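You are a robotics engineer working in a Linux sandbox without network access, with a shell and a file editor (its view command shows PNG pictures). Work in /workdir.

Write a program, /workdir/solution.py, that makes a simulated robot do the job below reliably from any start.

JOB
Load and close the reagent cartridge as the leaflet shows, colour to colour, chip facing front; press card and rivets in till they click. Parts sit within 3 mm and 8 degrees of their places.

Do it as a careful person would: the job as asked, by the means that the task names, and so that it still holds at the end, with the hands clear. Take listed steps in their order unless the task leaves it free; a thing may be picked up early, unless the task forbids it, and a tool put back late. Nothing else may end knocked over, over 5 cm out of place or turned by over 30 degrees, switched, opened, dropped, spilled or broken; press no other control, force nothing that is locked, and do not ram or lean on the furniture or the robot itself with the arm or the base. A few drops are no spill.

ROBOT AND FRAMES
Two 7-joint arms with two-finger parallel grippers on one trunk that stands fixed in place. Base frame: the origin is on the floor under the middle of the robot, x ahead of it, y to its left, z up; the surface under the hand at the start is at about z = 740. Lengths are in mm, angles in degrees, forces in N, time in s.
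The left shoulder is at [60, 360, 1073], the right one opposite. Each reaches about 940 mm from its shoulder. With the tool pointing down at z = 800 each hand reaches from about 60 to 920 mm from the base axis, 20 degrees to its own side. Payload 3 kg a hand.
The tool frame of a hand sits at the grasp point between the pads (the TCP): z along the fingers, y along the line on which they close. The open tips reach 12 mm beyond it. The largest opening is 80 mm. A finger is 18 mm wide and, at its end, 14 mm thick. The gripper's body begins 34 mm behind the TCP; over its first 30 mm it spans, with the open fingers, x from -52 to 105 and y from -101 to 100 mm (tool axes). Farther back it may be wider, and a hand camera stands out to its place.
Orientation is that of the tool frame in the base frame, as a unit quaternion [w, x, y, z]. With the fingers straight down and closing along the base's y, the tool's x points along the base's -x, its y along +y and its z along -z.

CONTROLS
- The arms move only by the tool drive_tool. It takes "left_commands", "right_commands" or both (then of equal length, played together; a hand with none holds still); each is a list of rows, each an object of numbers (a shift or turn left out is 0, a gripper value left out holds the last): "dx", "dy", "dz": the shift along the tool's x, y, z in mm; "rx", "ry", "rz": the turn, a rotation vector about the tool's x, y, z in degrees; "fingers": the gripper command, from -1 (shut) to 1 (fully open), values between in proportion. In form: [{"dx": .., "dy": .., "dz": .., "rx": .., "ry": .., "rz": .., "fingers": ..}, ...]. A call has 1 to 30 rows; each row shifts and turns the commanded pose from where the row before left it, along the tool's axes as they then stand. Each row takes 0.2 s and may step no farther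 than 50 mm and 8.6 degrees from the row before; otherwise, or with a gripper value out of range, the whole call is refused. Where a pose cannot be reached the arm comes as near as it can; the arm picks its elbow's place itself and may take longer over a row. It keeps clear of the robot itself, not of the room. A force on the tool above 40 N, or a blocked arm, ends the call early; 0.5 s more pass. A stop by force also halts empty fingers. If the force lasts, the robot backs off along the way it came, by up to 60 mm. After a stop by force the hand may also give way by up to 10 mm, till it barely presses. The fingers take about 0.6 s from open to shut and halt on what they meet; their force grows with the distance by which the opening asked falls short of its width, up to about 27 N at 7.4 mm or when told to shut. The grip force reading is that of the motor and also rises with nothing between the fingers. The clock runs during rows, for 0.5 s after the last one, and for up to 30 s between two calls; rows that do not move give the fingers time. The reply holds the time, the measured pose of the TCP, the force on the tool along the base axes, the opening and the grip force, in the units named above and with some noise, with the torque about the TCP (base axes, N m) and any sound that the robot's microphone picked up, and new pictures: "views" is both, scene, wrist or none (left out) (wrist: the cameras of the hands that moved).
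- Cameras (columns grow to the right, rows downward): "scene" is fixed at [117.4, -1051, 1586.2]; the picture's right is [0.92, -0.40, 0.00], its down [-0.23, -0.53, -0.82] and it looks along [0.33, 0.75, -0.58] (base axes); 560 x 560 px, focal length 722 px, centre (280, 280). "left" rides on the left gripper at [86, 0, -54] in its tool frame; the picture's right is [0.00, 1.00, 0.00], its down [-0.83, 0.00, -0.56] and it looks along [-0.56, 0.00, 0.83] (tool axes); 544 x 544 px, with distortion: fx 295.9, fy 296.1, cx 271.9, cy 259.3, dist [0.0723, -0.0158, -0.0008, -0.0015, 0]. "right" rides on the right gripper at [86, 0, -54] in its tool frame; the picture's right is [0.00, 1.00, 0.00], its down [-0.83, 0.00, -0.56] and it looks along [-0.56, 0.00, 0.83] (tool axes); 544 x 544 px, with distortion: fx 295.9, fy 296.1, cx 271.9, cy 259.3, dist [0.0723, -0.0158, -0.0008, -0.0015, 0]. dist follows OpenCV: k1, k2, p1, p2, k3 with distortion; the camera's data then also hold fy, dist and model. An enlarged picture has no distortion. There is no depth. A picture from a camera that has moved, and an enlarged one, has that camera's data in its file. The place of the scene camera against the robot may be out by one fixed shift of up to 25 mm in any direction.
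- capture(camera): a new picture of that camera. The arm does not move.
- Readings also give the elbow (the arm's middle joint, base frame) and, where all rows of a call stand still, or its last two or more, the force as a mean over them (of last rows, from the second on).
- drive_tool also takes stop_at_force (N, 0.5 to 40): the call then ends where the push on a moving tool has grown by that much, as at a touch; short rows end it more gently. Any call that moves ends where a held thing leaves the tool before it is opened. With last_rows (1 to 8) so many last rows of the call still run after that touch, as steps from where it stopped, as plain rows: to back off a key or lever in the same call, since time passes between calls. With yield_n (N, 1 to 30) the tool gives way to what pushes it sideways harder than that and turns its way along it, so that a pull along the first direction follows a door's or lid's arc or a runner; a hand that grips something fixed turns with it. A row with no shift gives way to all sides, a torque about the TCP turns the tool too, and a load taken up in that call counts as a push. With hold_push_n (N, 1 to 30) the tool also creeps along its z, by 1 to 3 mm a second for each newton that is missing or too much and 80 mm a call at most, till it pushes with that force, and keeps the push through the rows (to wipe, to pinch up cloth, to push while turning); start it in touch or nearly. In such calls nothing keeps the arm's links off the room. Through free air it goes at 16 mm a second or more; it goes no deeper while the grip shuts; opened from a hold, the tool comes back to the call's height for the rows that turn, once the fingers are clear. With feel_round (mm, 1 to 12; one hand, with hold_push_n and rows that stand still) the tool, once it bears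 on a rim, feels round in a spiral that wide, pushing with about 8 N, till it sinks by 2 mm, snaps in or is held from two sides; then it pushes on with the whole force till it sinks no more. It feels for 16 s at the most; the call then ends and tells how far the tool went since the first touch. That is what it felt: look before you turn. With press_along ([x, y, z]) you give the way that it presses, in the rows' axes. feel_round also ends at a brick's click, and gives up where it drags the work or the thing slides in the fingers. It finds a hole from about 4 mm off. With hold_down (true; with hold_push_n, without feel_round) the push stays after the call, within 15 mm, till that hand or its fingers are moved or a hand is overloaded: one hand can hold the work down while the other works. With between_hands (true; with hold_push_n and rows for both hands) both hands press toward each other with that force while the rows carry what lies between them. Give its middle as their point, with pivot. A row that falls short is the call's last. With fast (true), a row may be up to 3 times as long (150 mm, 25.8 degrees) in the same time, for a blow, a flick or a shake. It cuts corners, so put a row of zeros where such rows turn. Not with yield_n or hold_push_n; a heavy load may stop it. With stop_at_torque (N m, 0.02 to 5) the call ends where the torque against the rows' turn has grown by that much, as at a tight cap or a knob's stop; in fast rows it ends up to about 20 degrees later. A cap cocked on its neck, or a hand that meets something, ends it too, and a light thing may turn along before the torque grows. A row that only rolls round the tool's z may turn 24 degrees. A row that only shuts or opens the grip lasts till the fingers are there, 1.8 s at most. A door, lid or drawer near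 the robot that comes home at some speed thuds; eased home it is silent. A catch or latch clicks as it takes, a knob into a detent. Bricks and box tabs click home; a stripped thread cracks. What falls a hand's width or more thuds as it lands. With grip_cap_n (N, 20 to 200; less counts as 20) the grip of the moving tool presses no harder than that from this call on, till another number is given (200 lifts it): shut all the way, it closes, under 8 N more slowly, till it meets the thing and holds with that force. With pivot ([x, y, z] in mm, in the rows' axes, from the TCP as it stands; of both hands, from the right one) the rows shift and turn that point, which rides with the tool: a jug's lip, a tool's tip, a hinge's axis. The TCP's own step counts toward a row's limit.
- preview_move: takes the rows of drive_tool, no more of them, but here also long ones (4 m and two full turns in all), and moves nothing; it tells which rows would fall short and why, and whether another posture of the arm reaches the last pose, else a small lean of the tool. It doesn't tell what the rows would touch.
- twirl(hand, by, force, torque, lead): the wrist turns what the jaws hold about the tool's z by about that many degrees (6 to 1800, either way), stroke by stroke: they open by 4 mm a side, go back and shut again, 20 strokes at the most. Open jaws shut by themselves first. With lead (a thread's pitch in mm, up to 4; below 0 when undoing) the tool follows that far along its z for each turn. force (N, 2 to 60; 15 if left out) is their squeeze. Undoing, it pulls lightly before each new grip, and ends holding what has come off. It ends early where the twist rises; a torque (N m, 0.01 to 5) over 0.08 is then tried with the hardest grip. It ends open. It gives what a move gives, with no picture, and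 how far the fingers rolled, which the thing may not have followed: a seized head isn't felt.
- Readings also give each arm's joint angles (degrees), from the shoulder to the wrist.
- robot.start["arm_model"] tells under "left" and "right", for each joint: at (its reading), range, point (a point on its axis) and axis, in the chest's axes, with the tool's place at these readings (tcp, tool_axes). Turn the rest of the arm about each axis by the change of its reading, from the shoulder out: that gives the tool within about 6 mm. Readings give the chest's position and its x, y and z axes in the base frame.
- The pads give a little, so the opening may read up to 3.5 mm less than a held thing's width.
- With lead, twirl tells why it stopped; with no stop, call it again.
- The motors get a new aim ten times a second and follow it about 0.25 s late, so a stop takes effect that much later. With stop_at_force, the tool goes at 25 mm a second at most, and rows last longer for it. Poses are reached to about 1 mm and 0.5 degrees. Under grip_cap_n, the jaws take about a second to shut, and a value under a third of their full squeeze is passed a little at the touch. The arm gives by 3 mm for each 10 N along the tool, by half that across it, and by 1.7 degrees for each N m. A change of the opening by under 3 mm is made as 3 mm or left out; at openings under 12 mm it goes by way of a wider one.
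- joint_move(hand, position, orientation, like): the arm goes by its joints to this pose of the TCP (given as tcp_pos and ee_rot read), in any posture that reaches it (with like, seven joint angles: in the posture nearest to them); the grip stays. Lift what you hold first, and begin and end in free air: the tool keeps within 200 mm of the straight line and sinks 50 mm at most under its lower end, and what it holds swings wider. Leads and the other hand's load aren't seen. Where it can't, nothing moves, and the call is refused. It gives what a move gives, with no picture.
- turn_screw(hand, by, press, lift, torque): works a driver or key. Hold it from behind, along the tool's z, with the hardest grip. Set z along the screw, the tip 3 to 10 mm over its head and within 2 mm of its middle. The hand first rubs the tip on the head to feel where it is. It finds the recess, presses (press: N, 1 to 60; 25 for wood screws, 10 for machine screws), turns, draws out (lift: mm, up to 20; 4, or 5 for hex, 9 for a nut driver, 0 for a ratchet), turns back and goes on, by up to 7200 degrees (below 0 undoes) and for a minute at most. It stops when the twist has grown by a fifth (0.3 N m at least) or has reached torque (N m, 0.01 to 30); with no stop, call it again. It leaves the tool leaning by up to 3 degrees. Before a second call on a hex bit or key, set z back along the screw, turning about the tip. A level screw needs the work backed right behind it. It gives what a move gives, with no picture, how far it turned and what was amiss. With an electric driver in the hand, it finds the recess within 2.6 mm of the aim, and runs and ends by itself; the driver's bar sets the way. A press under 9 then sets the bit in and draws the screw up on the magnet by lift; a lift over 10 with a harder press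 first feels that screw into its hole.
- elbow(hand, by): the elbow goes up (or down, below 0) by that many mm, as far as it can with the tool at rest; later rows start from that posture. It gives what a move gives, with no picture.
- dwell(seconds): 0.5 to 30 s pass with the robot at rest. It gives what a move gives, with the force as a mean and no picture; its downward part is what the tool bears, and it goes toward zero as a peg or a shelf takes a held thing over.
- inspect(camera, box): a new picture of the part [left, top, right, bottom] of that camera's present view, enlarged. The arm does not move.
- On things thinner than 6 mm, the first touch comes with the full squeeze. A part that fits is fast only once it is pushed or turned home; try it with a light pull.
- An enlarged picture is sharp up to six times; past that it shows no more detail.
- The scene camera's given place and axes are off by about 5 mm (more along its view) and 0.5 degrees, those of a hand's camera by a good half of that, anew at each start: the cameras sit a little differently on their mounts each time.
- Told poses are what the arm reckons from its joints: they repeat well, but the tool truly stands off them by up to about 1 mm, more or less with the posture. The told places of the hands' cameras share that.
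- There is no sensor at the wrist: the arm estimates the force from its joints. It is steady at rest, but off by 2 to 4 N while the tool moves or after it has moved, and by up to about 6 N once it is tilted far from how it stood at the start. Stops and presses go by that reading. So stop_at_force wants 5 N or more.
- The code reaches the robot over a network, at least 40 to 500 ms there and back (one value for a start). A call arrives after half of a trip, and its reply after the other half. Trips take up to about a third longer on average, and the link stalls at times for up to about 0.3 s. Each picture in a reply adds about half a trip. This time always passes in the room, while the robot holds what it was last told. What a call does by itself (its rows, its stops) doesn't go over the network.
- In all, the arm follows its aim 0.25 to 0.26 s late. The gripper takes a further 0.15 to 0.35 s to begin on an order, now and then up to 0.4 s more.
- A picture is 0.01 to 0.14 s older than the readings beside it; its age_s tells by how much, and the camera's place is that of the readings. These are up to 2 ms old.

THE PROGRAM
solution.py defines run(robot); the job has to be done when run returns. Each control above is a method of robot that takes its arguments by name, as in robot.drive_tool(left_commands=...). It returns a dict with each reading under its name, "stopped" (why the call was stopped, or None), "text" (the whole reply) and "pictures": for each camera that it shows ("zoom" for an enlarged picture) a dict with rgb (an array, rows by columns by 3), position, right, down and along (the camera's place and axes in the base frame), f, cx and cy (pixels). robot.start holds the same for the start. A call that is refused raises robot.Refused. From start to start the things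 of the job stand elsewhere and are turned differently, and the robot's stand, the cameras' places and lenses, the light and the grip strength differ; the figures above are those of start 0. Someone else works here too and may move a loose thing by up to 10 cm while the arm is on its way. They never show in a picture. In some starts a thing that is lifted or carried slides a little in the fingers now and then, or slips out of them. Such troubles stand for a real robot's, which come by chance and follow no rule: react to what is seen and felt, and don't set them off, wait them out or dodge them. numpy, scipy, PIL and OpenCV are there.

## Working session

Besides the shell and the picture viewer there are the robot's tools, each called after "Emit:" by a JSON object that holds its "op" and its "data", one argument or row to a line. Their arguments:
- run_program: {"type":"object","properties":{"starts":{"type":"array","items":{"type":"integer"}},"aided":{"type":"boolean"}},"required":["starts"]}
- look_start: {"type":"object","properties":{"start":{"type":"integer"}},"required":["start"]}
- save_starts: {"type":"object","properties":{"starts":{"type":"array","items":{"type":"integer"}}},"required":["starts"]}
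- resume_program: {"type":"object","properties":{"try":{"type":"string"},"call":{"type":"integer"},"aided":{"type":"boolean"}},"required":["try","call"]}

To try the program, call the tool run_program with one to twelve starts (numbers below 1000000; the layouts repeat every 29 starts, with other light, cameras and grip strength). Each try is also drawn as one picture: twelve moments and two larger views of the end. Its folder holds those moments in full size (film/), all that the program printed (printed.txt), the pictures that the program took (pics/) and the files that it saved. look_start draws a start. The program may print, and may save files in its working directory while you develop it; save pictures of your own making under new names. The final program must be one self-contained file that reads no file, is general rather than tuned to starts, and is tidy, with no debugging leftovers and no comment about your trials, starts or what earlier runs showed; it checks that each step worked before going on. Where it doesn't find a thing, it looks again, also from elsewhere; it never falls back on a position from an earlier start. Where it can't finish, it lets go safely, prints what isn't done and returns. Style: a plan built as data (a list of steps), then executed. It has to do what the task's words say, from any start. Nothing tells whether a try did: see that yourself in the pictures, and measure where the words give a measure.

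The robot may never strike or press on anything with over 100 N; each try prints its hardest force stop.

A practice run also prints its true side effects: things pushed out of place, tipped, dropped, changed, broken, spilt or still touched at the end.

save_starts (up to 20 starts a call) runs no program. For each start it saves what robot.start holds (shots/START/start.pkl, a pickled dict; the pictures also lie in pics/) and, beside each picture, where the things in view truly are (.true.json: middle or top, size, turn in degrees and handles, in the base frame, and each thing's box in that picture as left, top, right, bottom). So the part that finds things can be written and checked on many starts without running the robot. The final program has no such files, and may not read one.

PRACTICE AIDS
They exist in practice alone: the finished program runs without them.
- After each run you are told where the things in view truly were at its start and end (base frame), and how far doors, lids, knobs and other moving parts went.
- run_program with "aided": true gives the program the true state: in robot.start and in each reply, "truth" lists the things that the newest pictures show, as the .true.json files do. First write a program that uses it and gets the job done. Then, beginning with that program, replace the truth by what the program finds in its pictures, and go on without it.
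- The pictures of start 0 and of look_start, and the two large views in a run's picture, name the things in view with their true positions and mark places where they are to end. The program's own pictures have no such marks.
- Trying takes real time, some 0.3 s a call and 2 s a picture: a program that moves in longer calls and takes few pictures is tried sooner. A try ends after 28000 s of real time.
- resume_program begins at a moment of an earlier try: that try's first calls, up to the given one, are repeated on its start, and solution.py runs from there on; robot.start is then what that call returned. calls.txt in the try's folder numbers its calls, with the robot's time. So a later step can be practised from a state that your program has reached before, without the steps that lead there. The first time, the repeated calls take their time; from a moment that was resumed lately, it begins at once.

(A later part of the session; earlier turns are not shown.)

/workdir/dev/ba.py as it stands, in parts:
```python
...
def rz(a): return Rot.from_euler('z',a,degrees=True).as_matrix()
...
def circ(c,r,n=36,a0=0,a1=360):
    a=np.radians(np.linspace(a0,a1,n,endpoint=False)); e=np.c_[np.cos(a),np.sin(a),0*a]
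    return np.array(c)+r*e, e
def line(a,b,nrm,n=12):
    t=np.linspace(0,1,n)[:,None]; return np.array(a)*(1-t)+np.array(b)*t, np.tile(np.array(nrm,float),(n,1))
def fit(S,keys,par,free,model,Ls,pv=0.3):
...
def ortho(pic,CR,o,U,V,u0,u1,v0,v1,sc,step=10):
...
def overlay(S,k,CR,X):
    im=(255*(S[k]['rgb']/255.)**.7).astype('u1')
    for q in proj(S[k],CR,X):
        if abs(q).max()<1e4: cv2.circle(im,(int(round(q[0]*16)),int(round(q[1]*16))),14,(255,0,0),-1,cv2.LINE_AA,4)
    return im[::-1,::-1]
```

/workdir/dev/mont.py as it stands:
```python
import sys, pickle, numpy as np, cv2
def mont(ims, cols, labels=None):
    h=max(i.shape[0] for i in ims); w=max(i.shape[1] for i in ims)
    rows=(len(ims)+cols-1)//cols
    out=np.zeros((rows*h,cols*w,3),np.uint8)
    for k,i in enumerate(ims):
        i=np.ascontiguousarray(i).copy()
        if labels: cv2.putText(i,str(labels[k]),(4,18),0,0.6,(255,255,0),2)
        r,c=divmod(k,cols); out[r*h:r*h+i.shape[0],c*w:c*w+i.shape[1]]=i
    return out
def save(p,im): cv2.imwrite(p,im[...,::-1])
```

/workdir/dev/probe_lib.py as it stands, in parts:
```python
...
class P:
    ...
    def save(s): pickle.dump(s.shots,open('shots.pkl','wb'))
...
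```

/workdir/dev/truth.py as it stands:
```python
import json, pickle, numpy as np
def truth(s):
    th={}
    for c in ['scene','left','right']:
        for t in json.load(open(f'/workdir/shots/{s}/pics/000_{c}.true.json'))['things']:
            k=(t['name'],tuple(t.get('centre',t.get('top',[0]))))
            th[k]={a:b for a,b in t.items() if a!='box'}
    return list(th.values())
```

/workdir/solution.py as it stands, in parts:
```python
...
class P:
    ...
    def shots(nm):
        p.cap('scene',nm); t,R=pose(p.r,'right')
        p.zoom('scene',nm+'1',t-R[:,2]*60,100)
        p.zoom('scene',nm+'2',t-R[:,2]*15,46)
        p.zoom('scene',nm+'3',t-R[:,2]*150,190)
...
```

View /workdir/tmp/a.png

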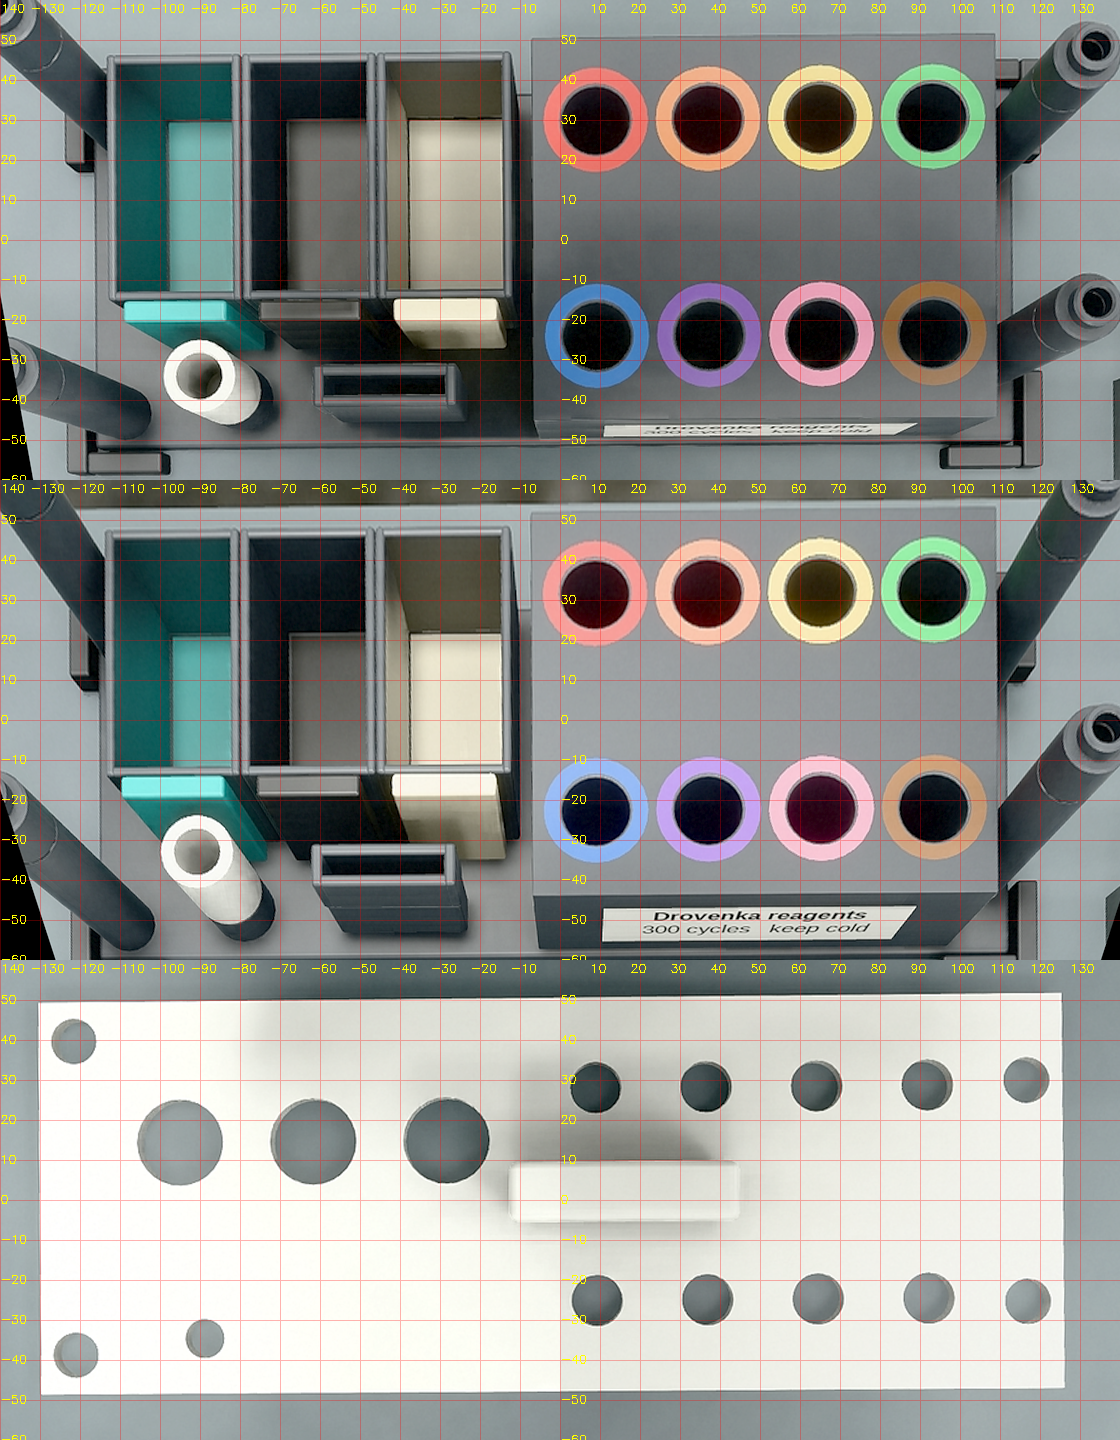

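```bash
cd /workdir; cat > tmp/o2.py <<'E'
import sys; sys.path.insert(0,'/workdir/dev')
from ba import *
S=pickle.load(open('runs/004_start0/shots.pkl','rb'))
def place(parts,x,y,z,yaw):
    X=np.concatenate([p[0] for p,s in parts]); N=np.concatenate([p[1] for p,s in parts]); sg=np.concatenate([np.full(len(p[0]),s) for p,s in parts])
    T=np.concatenate([p[2] if len(p)>2 else np.cross([0,0,1.],p[1]) for p,s in parts])
    R=rz(yaw); return X@R.T+[x,y,z],N@R.T,sg,T@R.T
def cat(*m): return [np.concatenate(a) for a in zip(*m)]
def rings(p):
    return [(circ([p['wu']+i*p['wp'],s*p['wv'],p['wz']],p['wr'],20),-1) for i in range(4) for s in(-1,1)]
def cover(p):
    P=[(circ([p['wu']+i*p['wp'],s*p['wv'],4],p['cvr'],16),1) for i in range(4) for s in(-1,1)]
    P+=[(circ([p['tu']+i*p['tp'],p['tv'],4],p['ctr'],16),1) for i in range(3)]
    P+=[(circ([p['lu'],p['lv'],4],p['clr'],16),1)]
    P+=[(circ([u,s*v,4],p['cpr'],16),1) for u,v in((p['pu0'],p['pv0']),(p['pu1'],p['pv1'])) for s in(-1,1)]
    for s in(-1,1):
        P+=[(line([-120,s*50,4],[120,s*50,4],[0,s,0]),-1),(line([s*130,-45,4],[s*130,45,4],[s,0,0]),-1)]
    return P
par=dict(fx=699.,fy=-65.,fa=-84.8,cx=557.,cy=-77.,ca=-84.6,wu=11.,wp=28.,wv=27.,wz=32.,wr=13.,cvr=6.4,tu=-95.,tp=34.,tv=14.,ctr=10.7,lu=-88.,lv=-35.,clr=5.,pu0=-121.,pv0=40.,pu1=120.,pv1=28.,cpr=5.7,**{f'h{i}':0. for i in range(6)})
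H=[f'h{i}' for i in range(6)]
m=lambda p: cat(place(rings(p),p['fx'],p['fy'],748,p['fa']),place(cover(p),p['cx'],p['cy'],748,p['ca']))
keys='AL AR BL BR CL CR GL GR HL HR'.split()
CR=fit(S,keys,par,H+'fx fy fa cx cy ca wz'.split(),m,[3,3,2,1.5],pv=0)
CR=fit(S,keys,par,[k for k in par if k[0]!='v'],m,[1.5,.8,.5])
pickle.dump(par,open('tmp/par.pkl','wb'))
save('tmp/a.png',mont([overlay(S,k,CR(par,k),m(par)[0]) for k in ['AR','CR','GL','HR']],2))
E
python3 tmp/o2.py
```

```text
n 1385 med 0.122 {'h0': -3.86, 'h1': -2.03, 'h2': -3.43, 'h3': -0.03, 'h4': -0.03, 'h5': -0.12, 'fx': 697.03, 'fy': -67.62, 'fa': -84.68, 'cx': 555.51, 'cy': -80.67, 'ca': -84.64, 'wz': 34.96}
{'A': [0.0, 0.0, 0.0, 0.0, 0.0, 0.0], 'B': [0.0, 0.0, 0.0, 0.0, 0.0, 0.0], 'C': [0.0, 0.0, 0.0, 0.0, 0.0, 0.0], 'G': [0.0, 0.0, 0.0, 0.0, 0.0, 0.0], 'H': [0.0, 0.0, 0.0, 0.0, 0.0, 0.0]}
n 1385 med 0.021 {'fx': 697.29, 'fy': -66.38, 'fa': -84.68, 'cx': 555.91, 'cy': -79.52, 'ca': -84.69, 'wu': 11.91, 'wp': 28.01, 'wv': 27.0, 'wz': 35.31, 'wr': 12.98, 'cvr': 6.46, 'tu': -94.04, 'tp': 33.98, 'tv': 13.97, 'ctr': 10.94, 'lu': -88.08, 'lv': -35.98, 'clr': 4.97, 'pu0': -121.02, 'pv0': 39.96, 'pu1': 120.96, 'pv1': 28.0, 'cpr': 5.76, 'h0': -4.82, 'h1': -1.53, 'h2': -3.88, 'h3': -0.05, 'h4': -0.31, 'h5': -0.17}
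{'A': [-0.02, -0.1, 0.13, 0.01, 0.01, 0.01], 'B': [0.07, 0.08, 0.02, -0.01, 0.01, -0.01], 'C': [-0.02, 0.07, -0.17, -0.03, -0.01, -0.0], 'G': [-0.1, -0.17, 0.03, 0.01, 0.0, 0.03], 'H': [0.07, 0.12, -0.06, -0.03, 0.01, -0.02]}
```

```bash
cd /workdir; cat > tmp/o3.py <<'E'
exec(open('tmp/o2.py').read().split("keys='AL")[0])
par=pickle.load(open('tmp/par.pkl','rb'))
def rect(c,hu,hv,sg,m=2.5,n=8):
    c=np.array(c,float);P=[]
    for s in(-1,1):
        P+=[(line(c+[-hu+m,s*hv,0],c+[hu-m,s*hv,0],[0,s,0],n),sg),(line(c+[s*hu,-hv+min(m,hv*.6),0],c+[s*hu,hv-min(m,hv*.6),0],[s,0,0],n),sg)]
    return P
par.update(wi=8.5,wi2=9.3,sz=32.,so=9.,si=5.8,sv=-36.,su=-88.,pz=66.,pi=3.,po=5.,bz=34.,bu=15.,bv=29.,ku=-42.,kv=-37.,kz=26.,khu=15.5,khv=2.5)
def fr(p):
    P=[(circ([p['su'],p['sv'],p['sz']],p['so'],30),-1),(circ([p['su'],p['sv'],p['sz']],p['si'],30),1)]
    P+=[(circ([u,s*v,p['pz']],p['pi'],20),1) for u,v in((-121,40),(121,28)) for s in(-1,1)]
    P+=[(circ([12+i*28,s*27,p['wz']],p['wi'],16),1) for i in range(4) for s in(-1,1)]
    return P
m=lambda p: place(fr(p),p['fx'],p['fy'],748,p['fa'])
keys=[k for k in S if k[0] in 'ABC' and len(k)>1]
CR=fit(S,keys,par,'sz pz'.split(),m,[2,2,1,1],pv=0)
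CR=fit(S,keys,par,'sz so si su sv pz pi wi'.split(),m,[.8,.5,.3],pv=0)
pickle.dump(par,open('tmp/par2.pkl','wb'))
R=rz(par['fa']);o=np.array([par['fx'],par['fy'],748])
ims=[ortho(S[k],CR(par,k),o+[0,0,z],R[:,0],R[:,1],*b,12,5) for k,z,b in (('Bcard',26,(-65,-20,-50,-10)),('Ccard',26,(-65,-20,-50,-10)),('Acard',26,(-65,-20,-50,-10)),('Bbay',35,(-85,-40,-20,20)),('Cbay',35,(-85,-40,-20,20)),('Abay',35,(-85,-40,-20,20)),('Bfl',par['pz'],(-135,-90,-55,-15)),('Cfl',par['pz'],(-135,-90,-55,-15)),('Br1',35.2,(0,45,-45,-5)))]
save('tmp/a.png',mont(ims,3))
E
python3 tmp/o3.py
```

```text
n 1971 med 0.178 {'sz': 34.77, 'pz': 64.13}
{'A': [-0.02, -0.1, 0.13, 0.01, 0.01, 0.01], 'B': [0.07, 0.08, 0.02, -0.01, 0.01, -0.01], 'C': [-0.02, 0.07, -0.17, -0.03, -0.01, -0.0]}
n 1964 med 0.11 {'sz': 34.64, 'so': 9.01, 'si': 5.81, 'su': -88.11, 'sv': -35.97, 'pz': 64.1, 'pi': 3.22, 'wi': 8.49}
{'A': [-0.02, -0.1, 0.13, 0.01, 0.01, 0.01], 'B': [0.07, 0.08, 0.02, -0.01, 0.01, -0.01], 'C': [-0.02, 0.07, -0.17, -0.03, -0.01, -0.0]}
```

View /workdir/tmp/a.png

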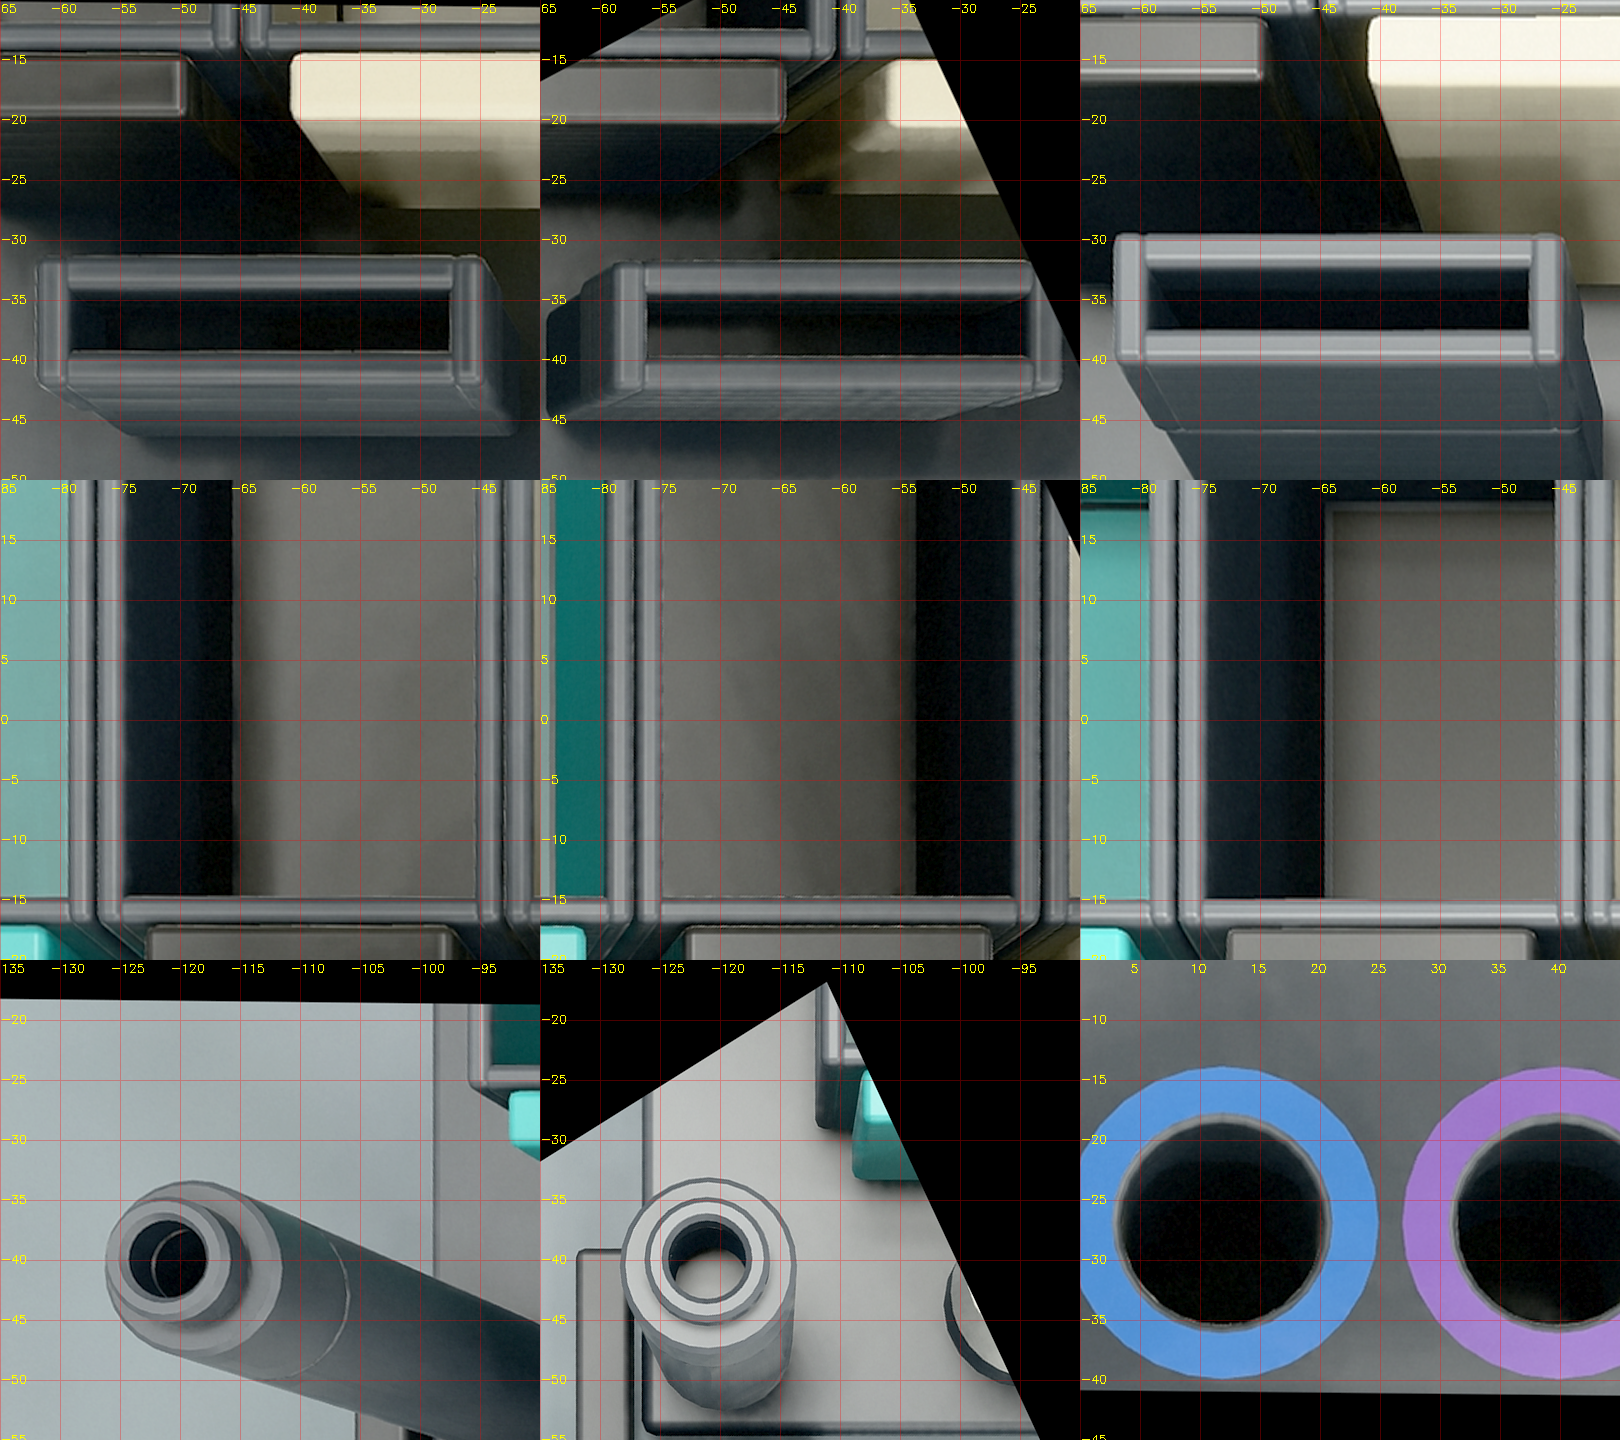

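```bash
cd /workdir; cat > tmp/o4.py <<'E'
exec(open('tmp/o3.py').read().split("par.update(wi")[0])
par=pickle.load(open('tmp/par2.pkl','rb'))
par.update(kz=35.,ku=-41.,kv=-40.,khu=15.5,khv=2.5)
m=lambda p: place(rect([p['ku'],p['kv'],p['kz']],p['khu'],p['khv'],1,n=14),p['fx'],p['fy'],748,p['fa'])
keys=['Acard','Bcard','Ccard']
CR=fit(S,keys,par,'ku kv kz khu khv'.split(),m,[2,1.5,1,.5,.3],pv=0)
R=rz(par['fa']);o=np.array([par['fx'],par['fy'],748])
ims=[ortho(S[k],CR(par,k),o+[0,0,z],R[:,0],R[:,1],*b,12,5) for k,z,b in (('Bcard',par['kz'],(-65,-20,-50,-30)),('Ccard',par['kz'],(-65,-20,-50,-30)),('Acard',par['kz'],(-65,-20,-50,-30)))]
save('tmp/b.png',mont(ims,3))
# discs
def disc(keys,c,r,sg=-1,fr='qx qy qz qr'):
    par.update(qx=c[0],qy=c[1],qz=c[2],qr=r)
    m=lambda p: place([(circ([0,0,0],p['qr'],40),sg)],p['qx'],p['qy'],p['qz'],0)
    return fit(S,keys,par,fr.split(),m,[2,1.5,1,.5,.3],pv=0)
disc(['Dtank','Etank','Ftank'],[666,170,803],8)
disc(['Dtube','Etube','Ftube'],[586,105,795],3,0)
tube=[par['qx'],par['qy']]
CR=fit(S,keys+['Dtank','Etank','Ftank'],par,['kz'],m,[.3],pv=0)
ims=[]
def side(k,c,b,sc=12):
    cr=CR(par,k); d=np.array(c)-cr[0]; U=np.cross(d,[0,0,1]);U/=np.linalg.norm(U)
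    return ortho(S[k],cr,np.array(c),U,np.array([0,0,1.]),*b,sc,5)
ims.append(side('Ftube',tube+[750],(-20,20,0,50)))
for k in ['Eriv','Driv','Friv']:
    r=rz(101); ims.append(ortho(S[k],CR(par,k),np.array([491,273,748.5]),r[:,0],r[:,1],-20,20,-25,25,12,5))
ims.append(ortho(S['Dcard'],CR(par,'Dcard'),np.array([578,189,748])-2*R[:,1],R[:,0],np.array([0,0,1.]),-20,20,-5,45,12,5))
ims.append(ortho(S['Dtank'],CR(par,'Dtank'),np.array([666-14,170,748]),np.array([0,-1.,0]),np.array([0,0,1.]),-35,35,-5,60,7,5))
ims.append(ortho(S['Erack'],CR(par,'Erack'),o+[0,0,20],R[:,0],R[:,1],-290,-215,-200,-130,7,5))
ims.append(ortho(S['Drack'],CR(par,'Drack'),o+[0,0,20],R[:,0],R[:,1],-290,-215,-200,-130,7,5))
save('tmp/a.png',mont(ims,4))
E
python3 tmp/o4.py | grep -v "^{"
```

```text
n 168 med 0.049 {'ku': -42.16, 'kv': -37.84, 'kz': 32.02, 'khu': 15.5, 'khv': 2.51}
n 113 med 0.105 {'qx': 666.84, 'qy': 169.66, 'qz': 802.85, 'qr': 7.94}
n 99 med 0.095 {'qx': 586.71, 'qy': 103.96, 'qz': 794.92, 'qr': 3.32}
n 168 med 0.044 {'kz': 32.02}
```

View /workdir/tmp/a.png

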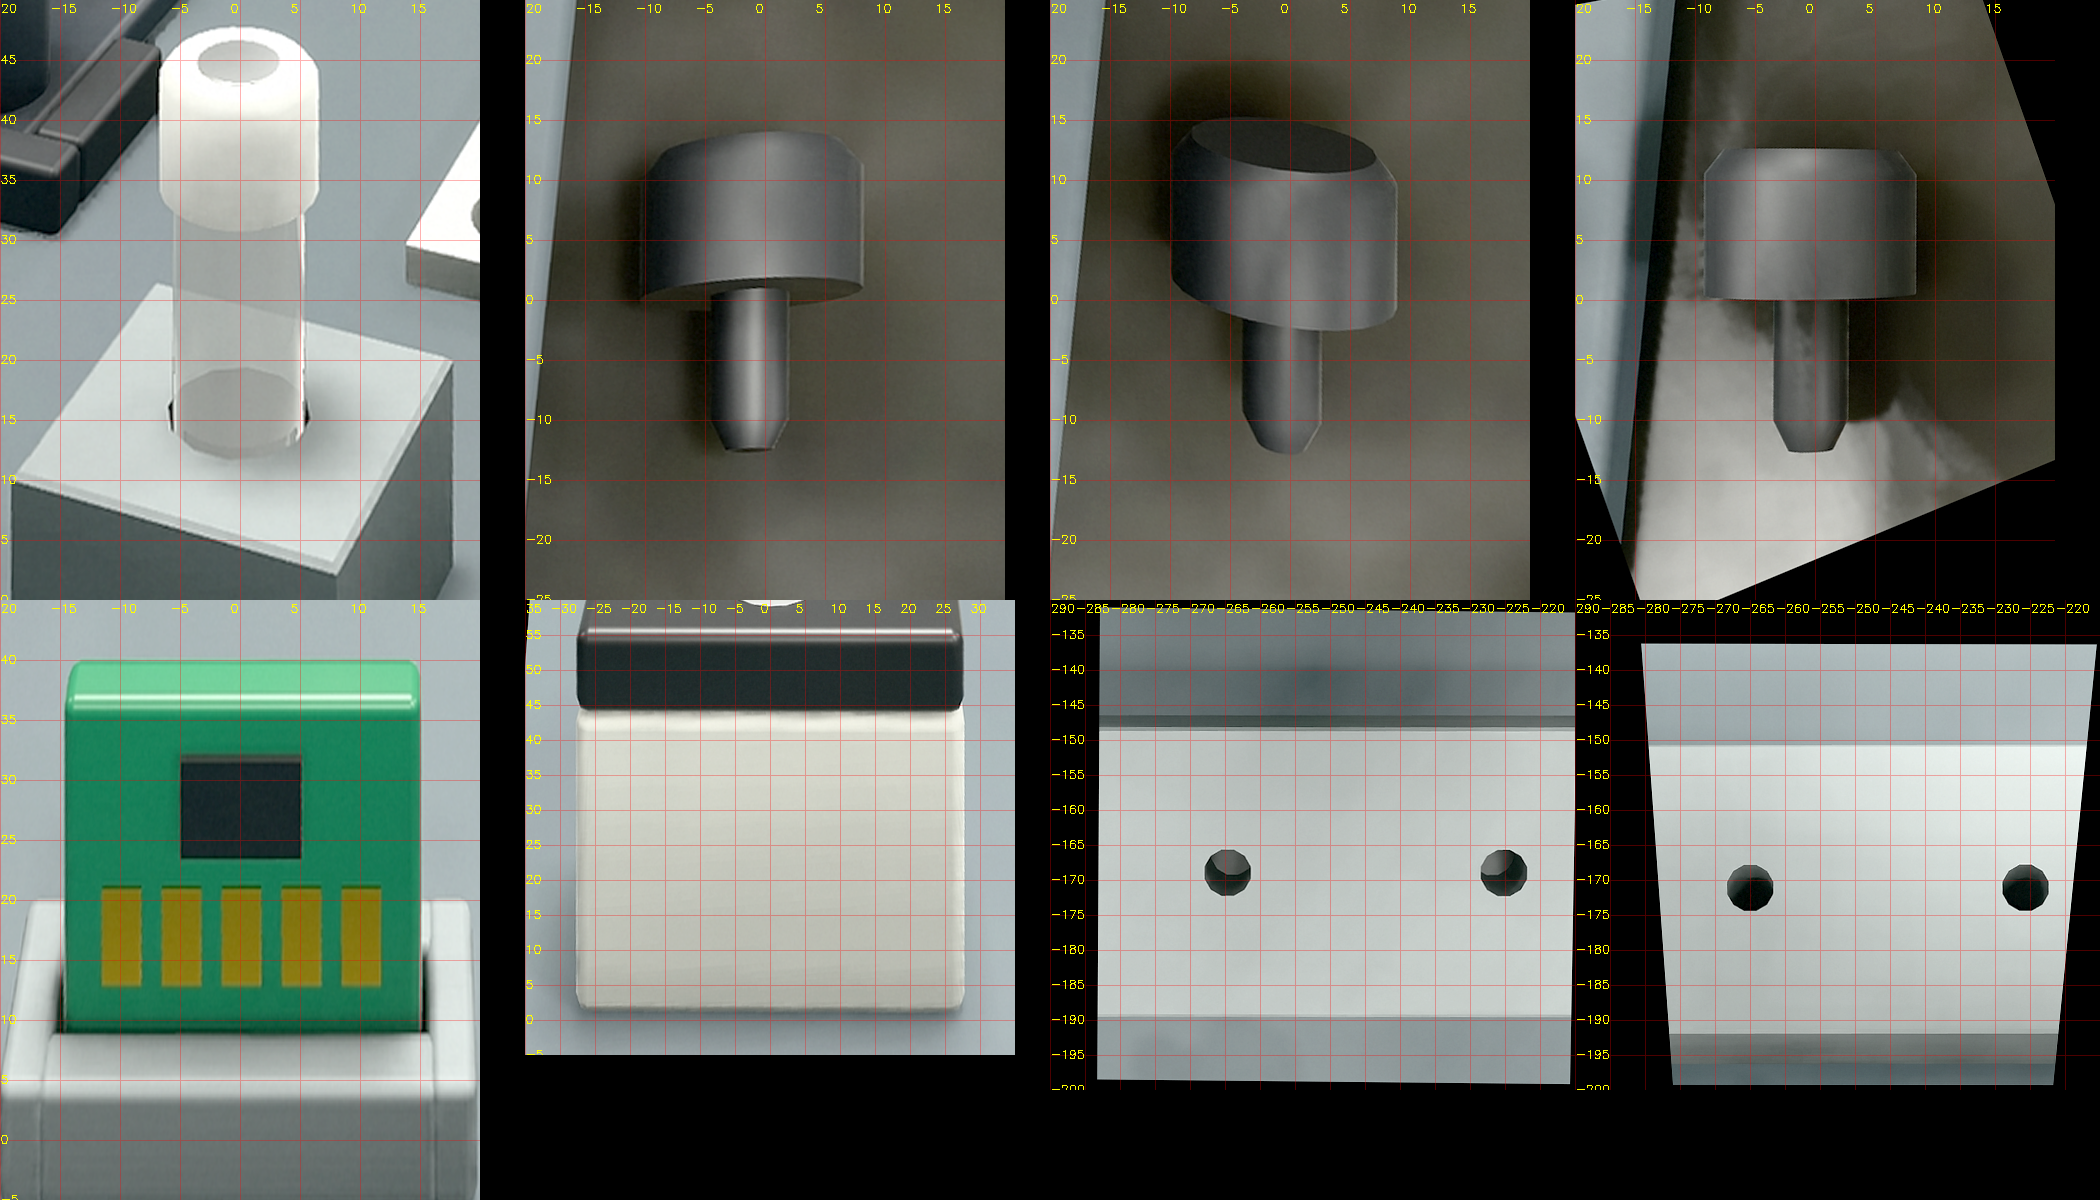

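View /workdir/tmp/b.png

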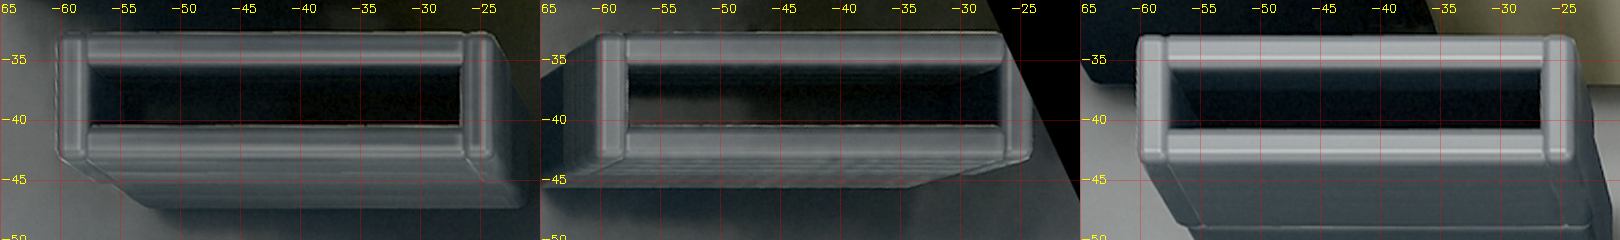

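```bash
cd /workdir
cat > tmp/o5.py <<'E'
import sys; sys.path.insert(0,'/workdir/dev')
from ba import *
from truth import *
def wide(pic,X):
    d=X-pic['position']; z=d@pic['along']; x=d@pic['right']/z; y=d@pic['down']/z
    k1,k2,p1,p2,_=pic['dist']; r=x*x+y*y; f=1+k1*r+k2*r*r
    u=pic['cx']+pic['f']*(x*f+2*p1*x*y+p2*(r+2*x*x)); v=pic['cy']+pic['fy']*(y*f+2*p2*x*y+p1*(r+2*y*y))
    u[r>2]=-9
    return cv2.remap(pic['rgb'],u.astype('f4'),v.astype('f4'),cv2.INTER_LINEAR)
ims=[]
for s in range(29):
    d=pickle.load(open(f'shots/{s}/start.pkl','rb')); c=[t for t in truth(s) if 'card' in t['name']][0]
    R=rz(c['yaw']); o=np.array(c['centre'][:2]+[748.])+R@[265,95,0]
    us=np.arange(-520,500,1.6); vs=np.arange(220,-310,-1.6)
    X=o+us[None,:,None]*R[:,0]+vs[:,None,None]*R[:,1]
    a=wide(d['left'],X); b=wide(d['right'],X)
    im=np.where(((us<20)[None,:,None]&(a.sum(2)>0)[...,None])|(b.sum(2)==0)[...,None],a,b)
    im=(255*(im/255.)**.7).astype('u1')
    for v in (100,0): cv2.line(im,(0,int((220-v)/1.6)),(999,int((220-v)/1.6)),(255,0,0),1)
    cv2.line(im,(int(520/1.6),0),(int(520/1.6),999),(255,0,0),1)
    ims.append(im); print(s,o.round(),c['yaw'],end='; ')
save('tmp/a.png',mont(ims[:15],3,[str(i) for i in range(15)])); save('tmp/b.png',mont(ims[15:],3,list(range(15,29))))
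E
python3 tmp/o5.py
```

```text
Traceback (most recent call last):
  File "/workdir/tmp/o5.py", line 16, in <module>
    a=wide(d['left'],X); b=wide(d['right'],X)
           ~^^^^^^^^
KeyError: 'left'
```

View /workdir/tmp/a.png

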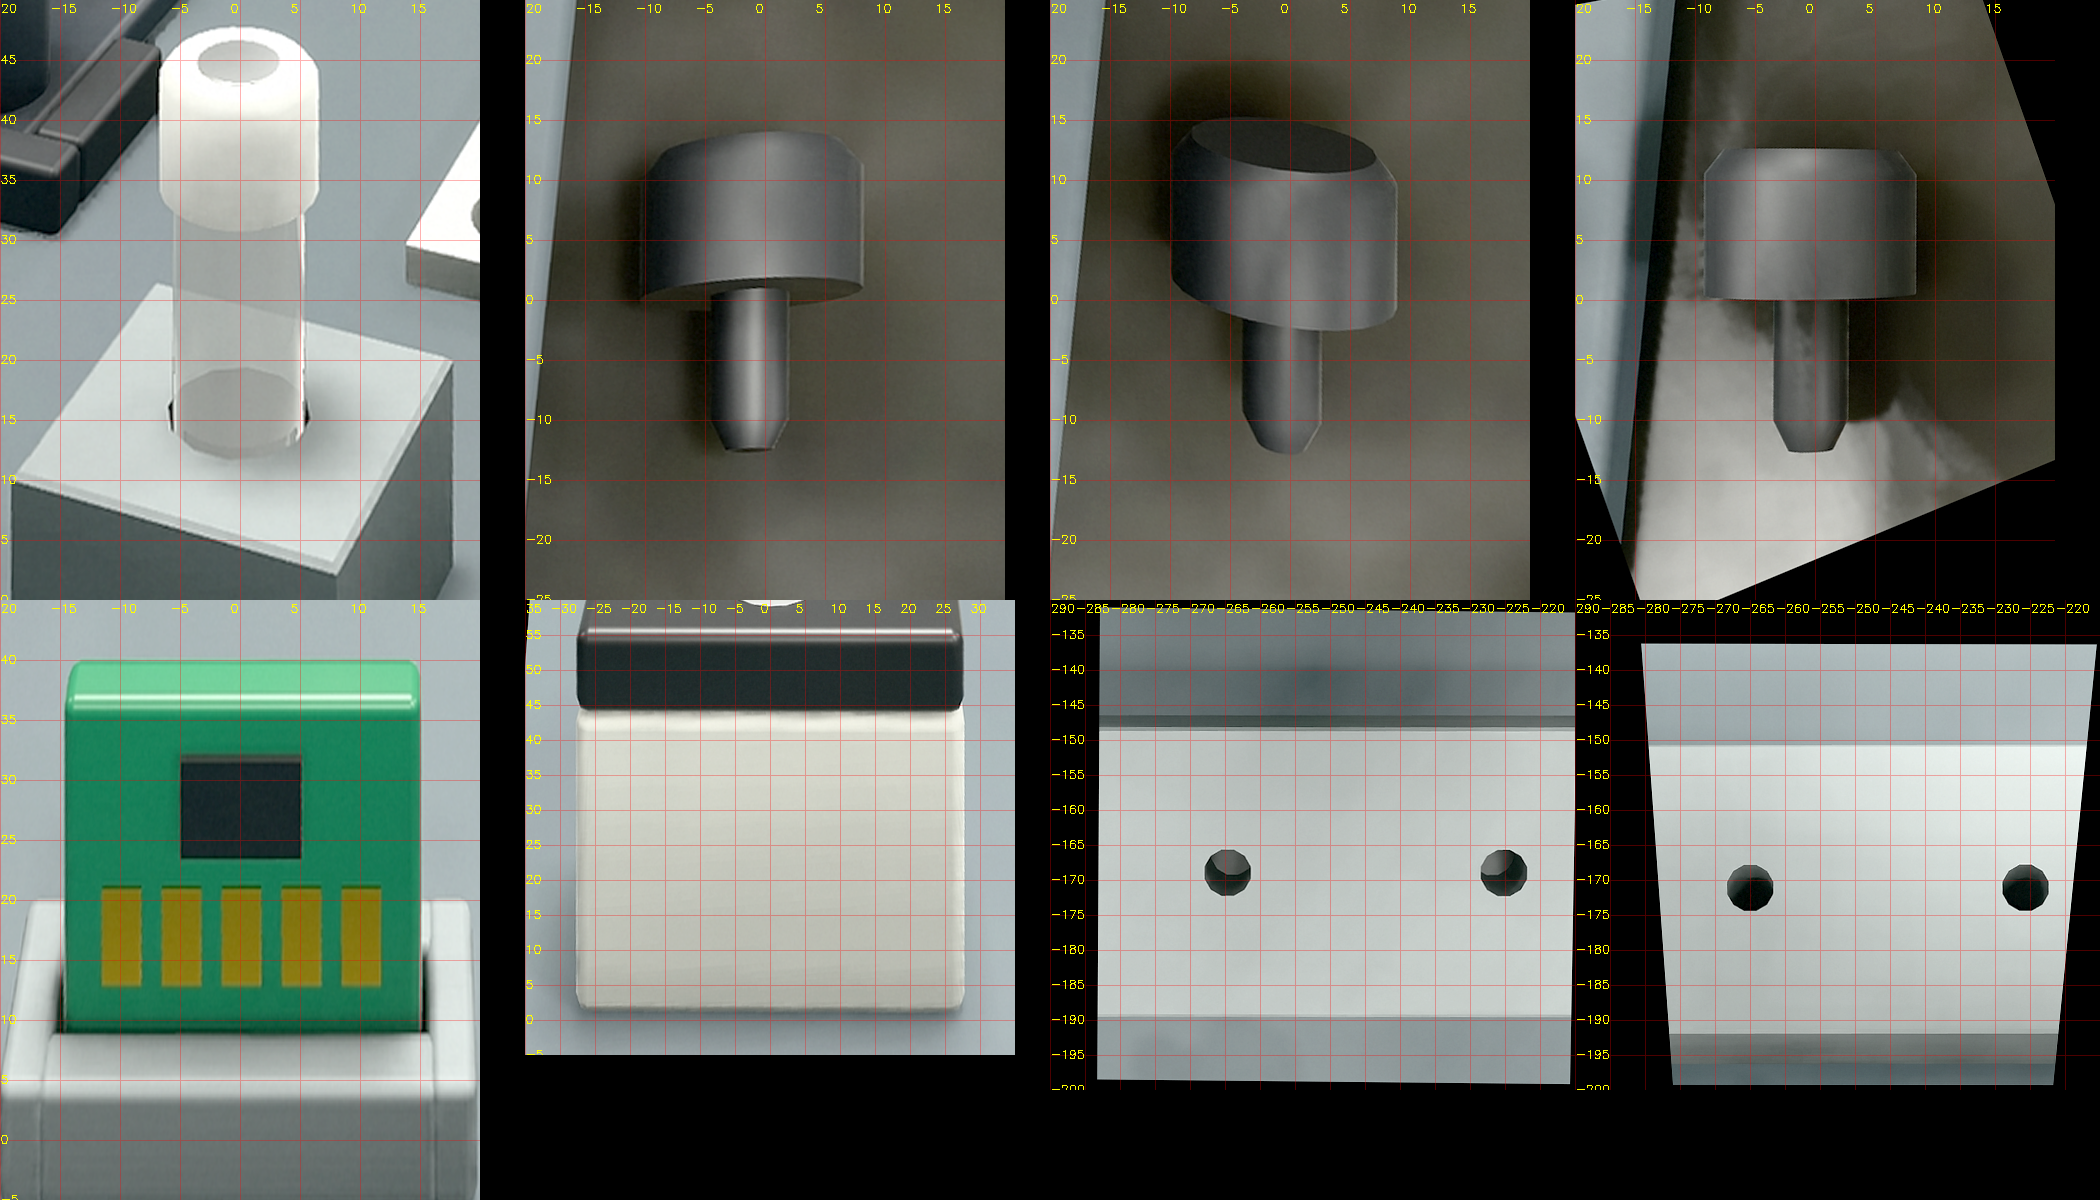

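View /workdir/tmp/b.png

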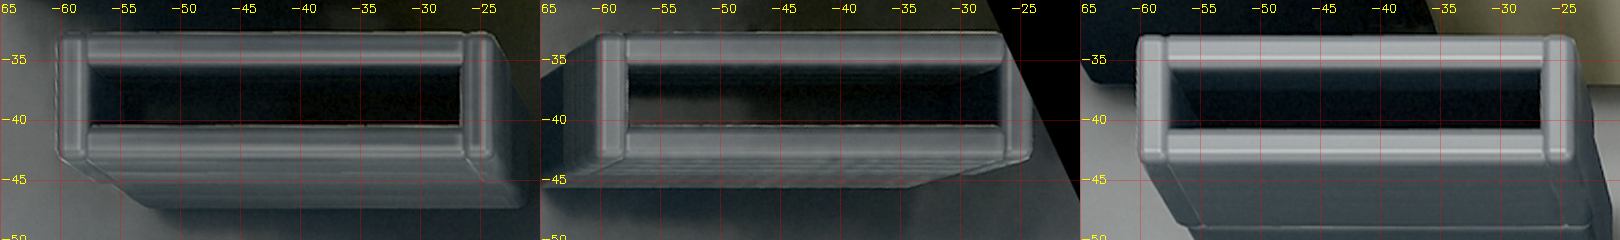

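```bash
cd /workdir; sed -i "s/d\['left'\]/d['pictures']['left']/; s/d\['right'\]/d['pictures']['right']/" tmp/o5.py; python3 tmp/o5.py
```

```text
0 [696. -67. 748.] -85.0; 1 [685. -65. 748.] -95.0; 2 [ 681. -130.  748.] -91.0; 3 [699. -32. 748.] -89.0; 4 [ 679. -163.  748.] -96.0; 5 [707. -40. 748.] -93.0; 6 [703. -69. 748.] -87.0; 7 [703. -91. 748.] -97.0; 8 [ 652. -461.  748.] -92.0; 9 [685. -86. 748.] -94.0; 10 [700. -23. 748.] -90.0; 11 [695. 169. 748.] -92.0; 12 [689.  62. 748.] -83.0; 13 [678.  44. 748.] -93.0; 14 [713.  -4. 748.] -87.0; 15 [701.  46. 748.] -84.0; 16 [ 667. -209.  748.] -96.0; 17 [699. -14. 748.] -88.0; 18 [681. -23. 748.] -92.0; 19 [664. -81. 748.] -97.0; 20 [670.   0. 748.] -88.0; 21 [714. -55. 748.] -86.0; 22 [706.  35. 748.] -87.0; 23 [668. -34. 748.] -91.0; 24 [692. -35. 748.] -87.0; 25 [691. -63. 748.] -93.0; 26 [693. -20. 748.] -88.0; 27 [ 671. -114.  748.] -95.0; 28 [ 672. -437.  748.] -89.0; 
```

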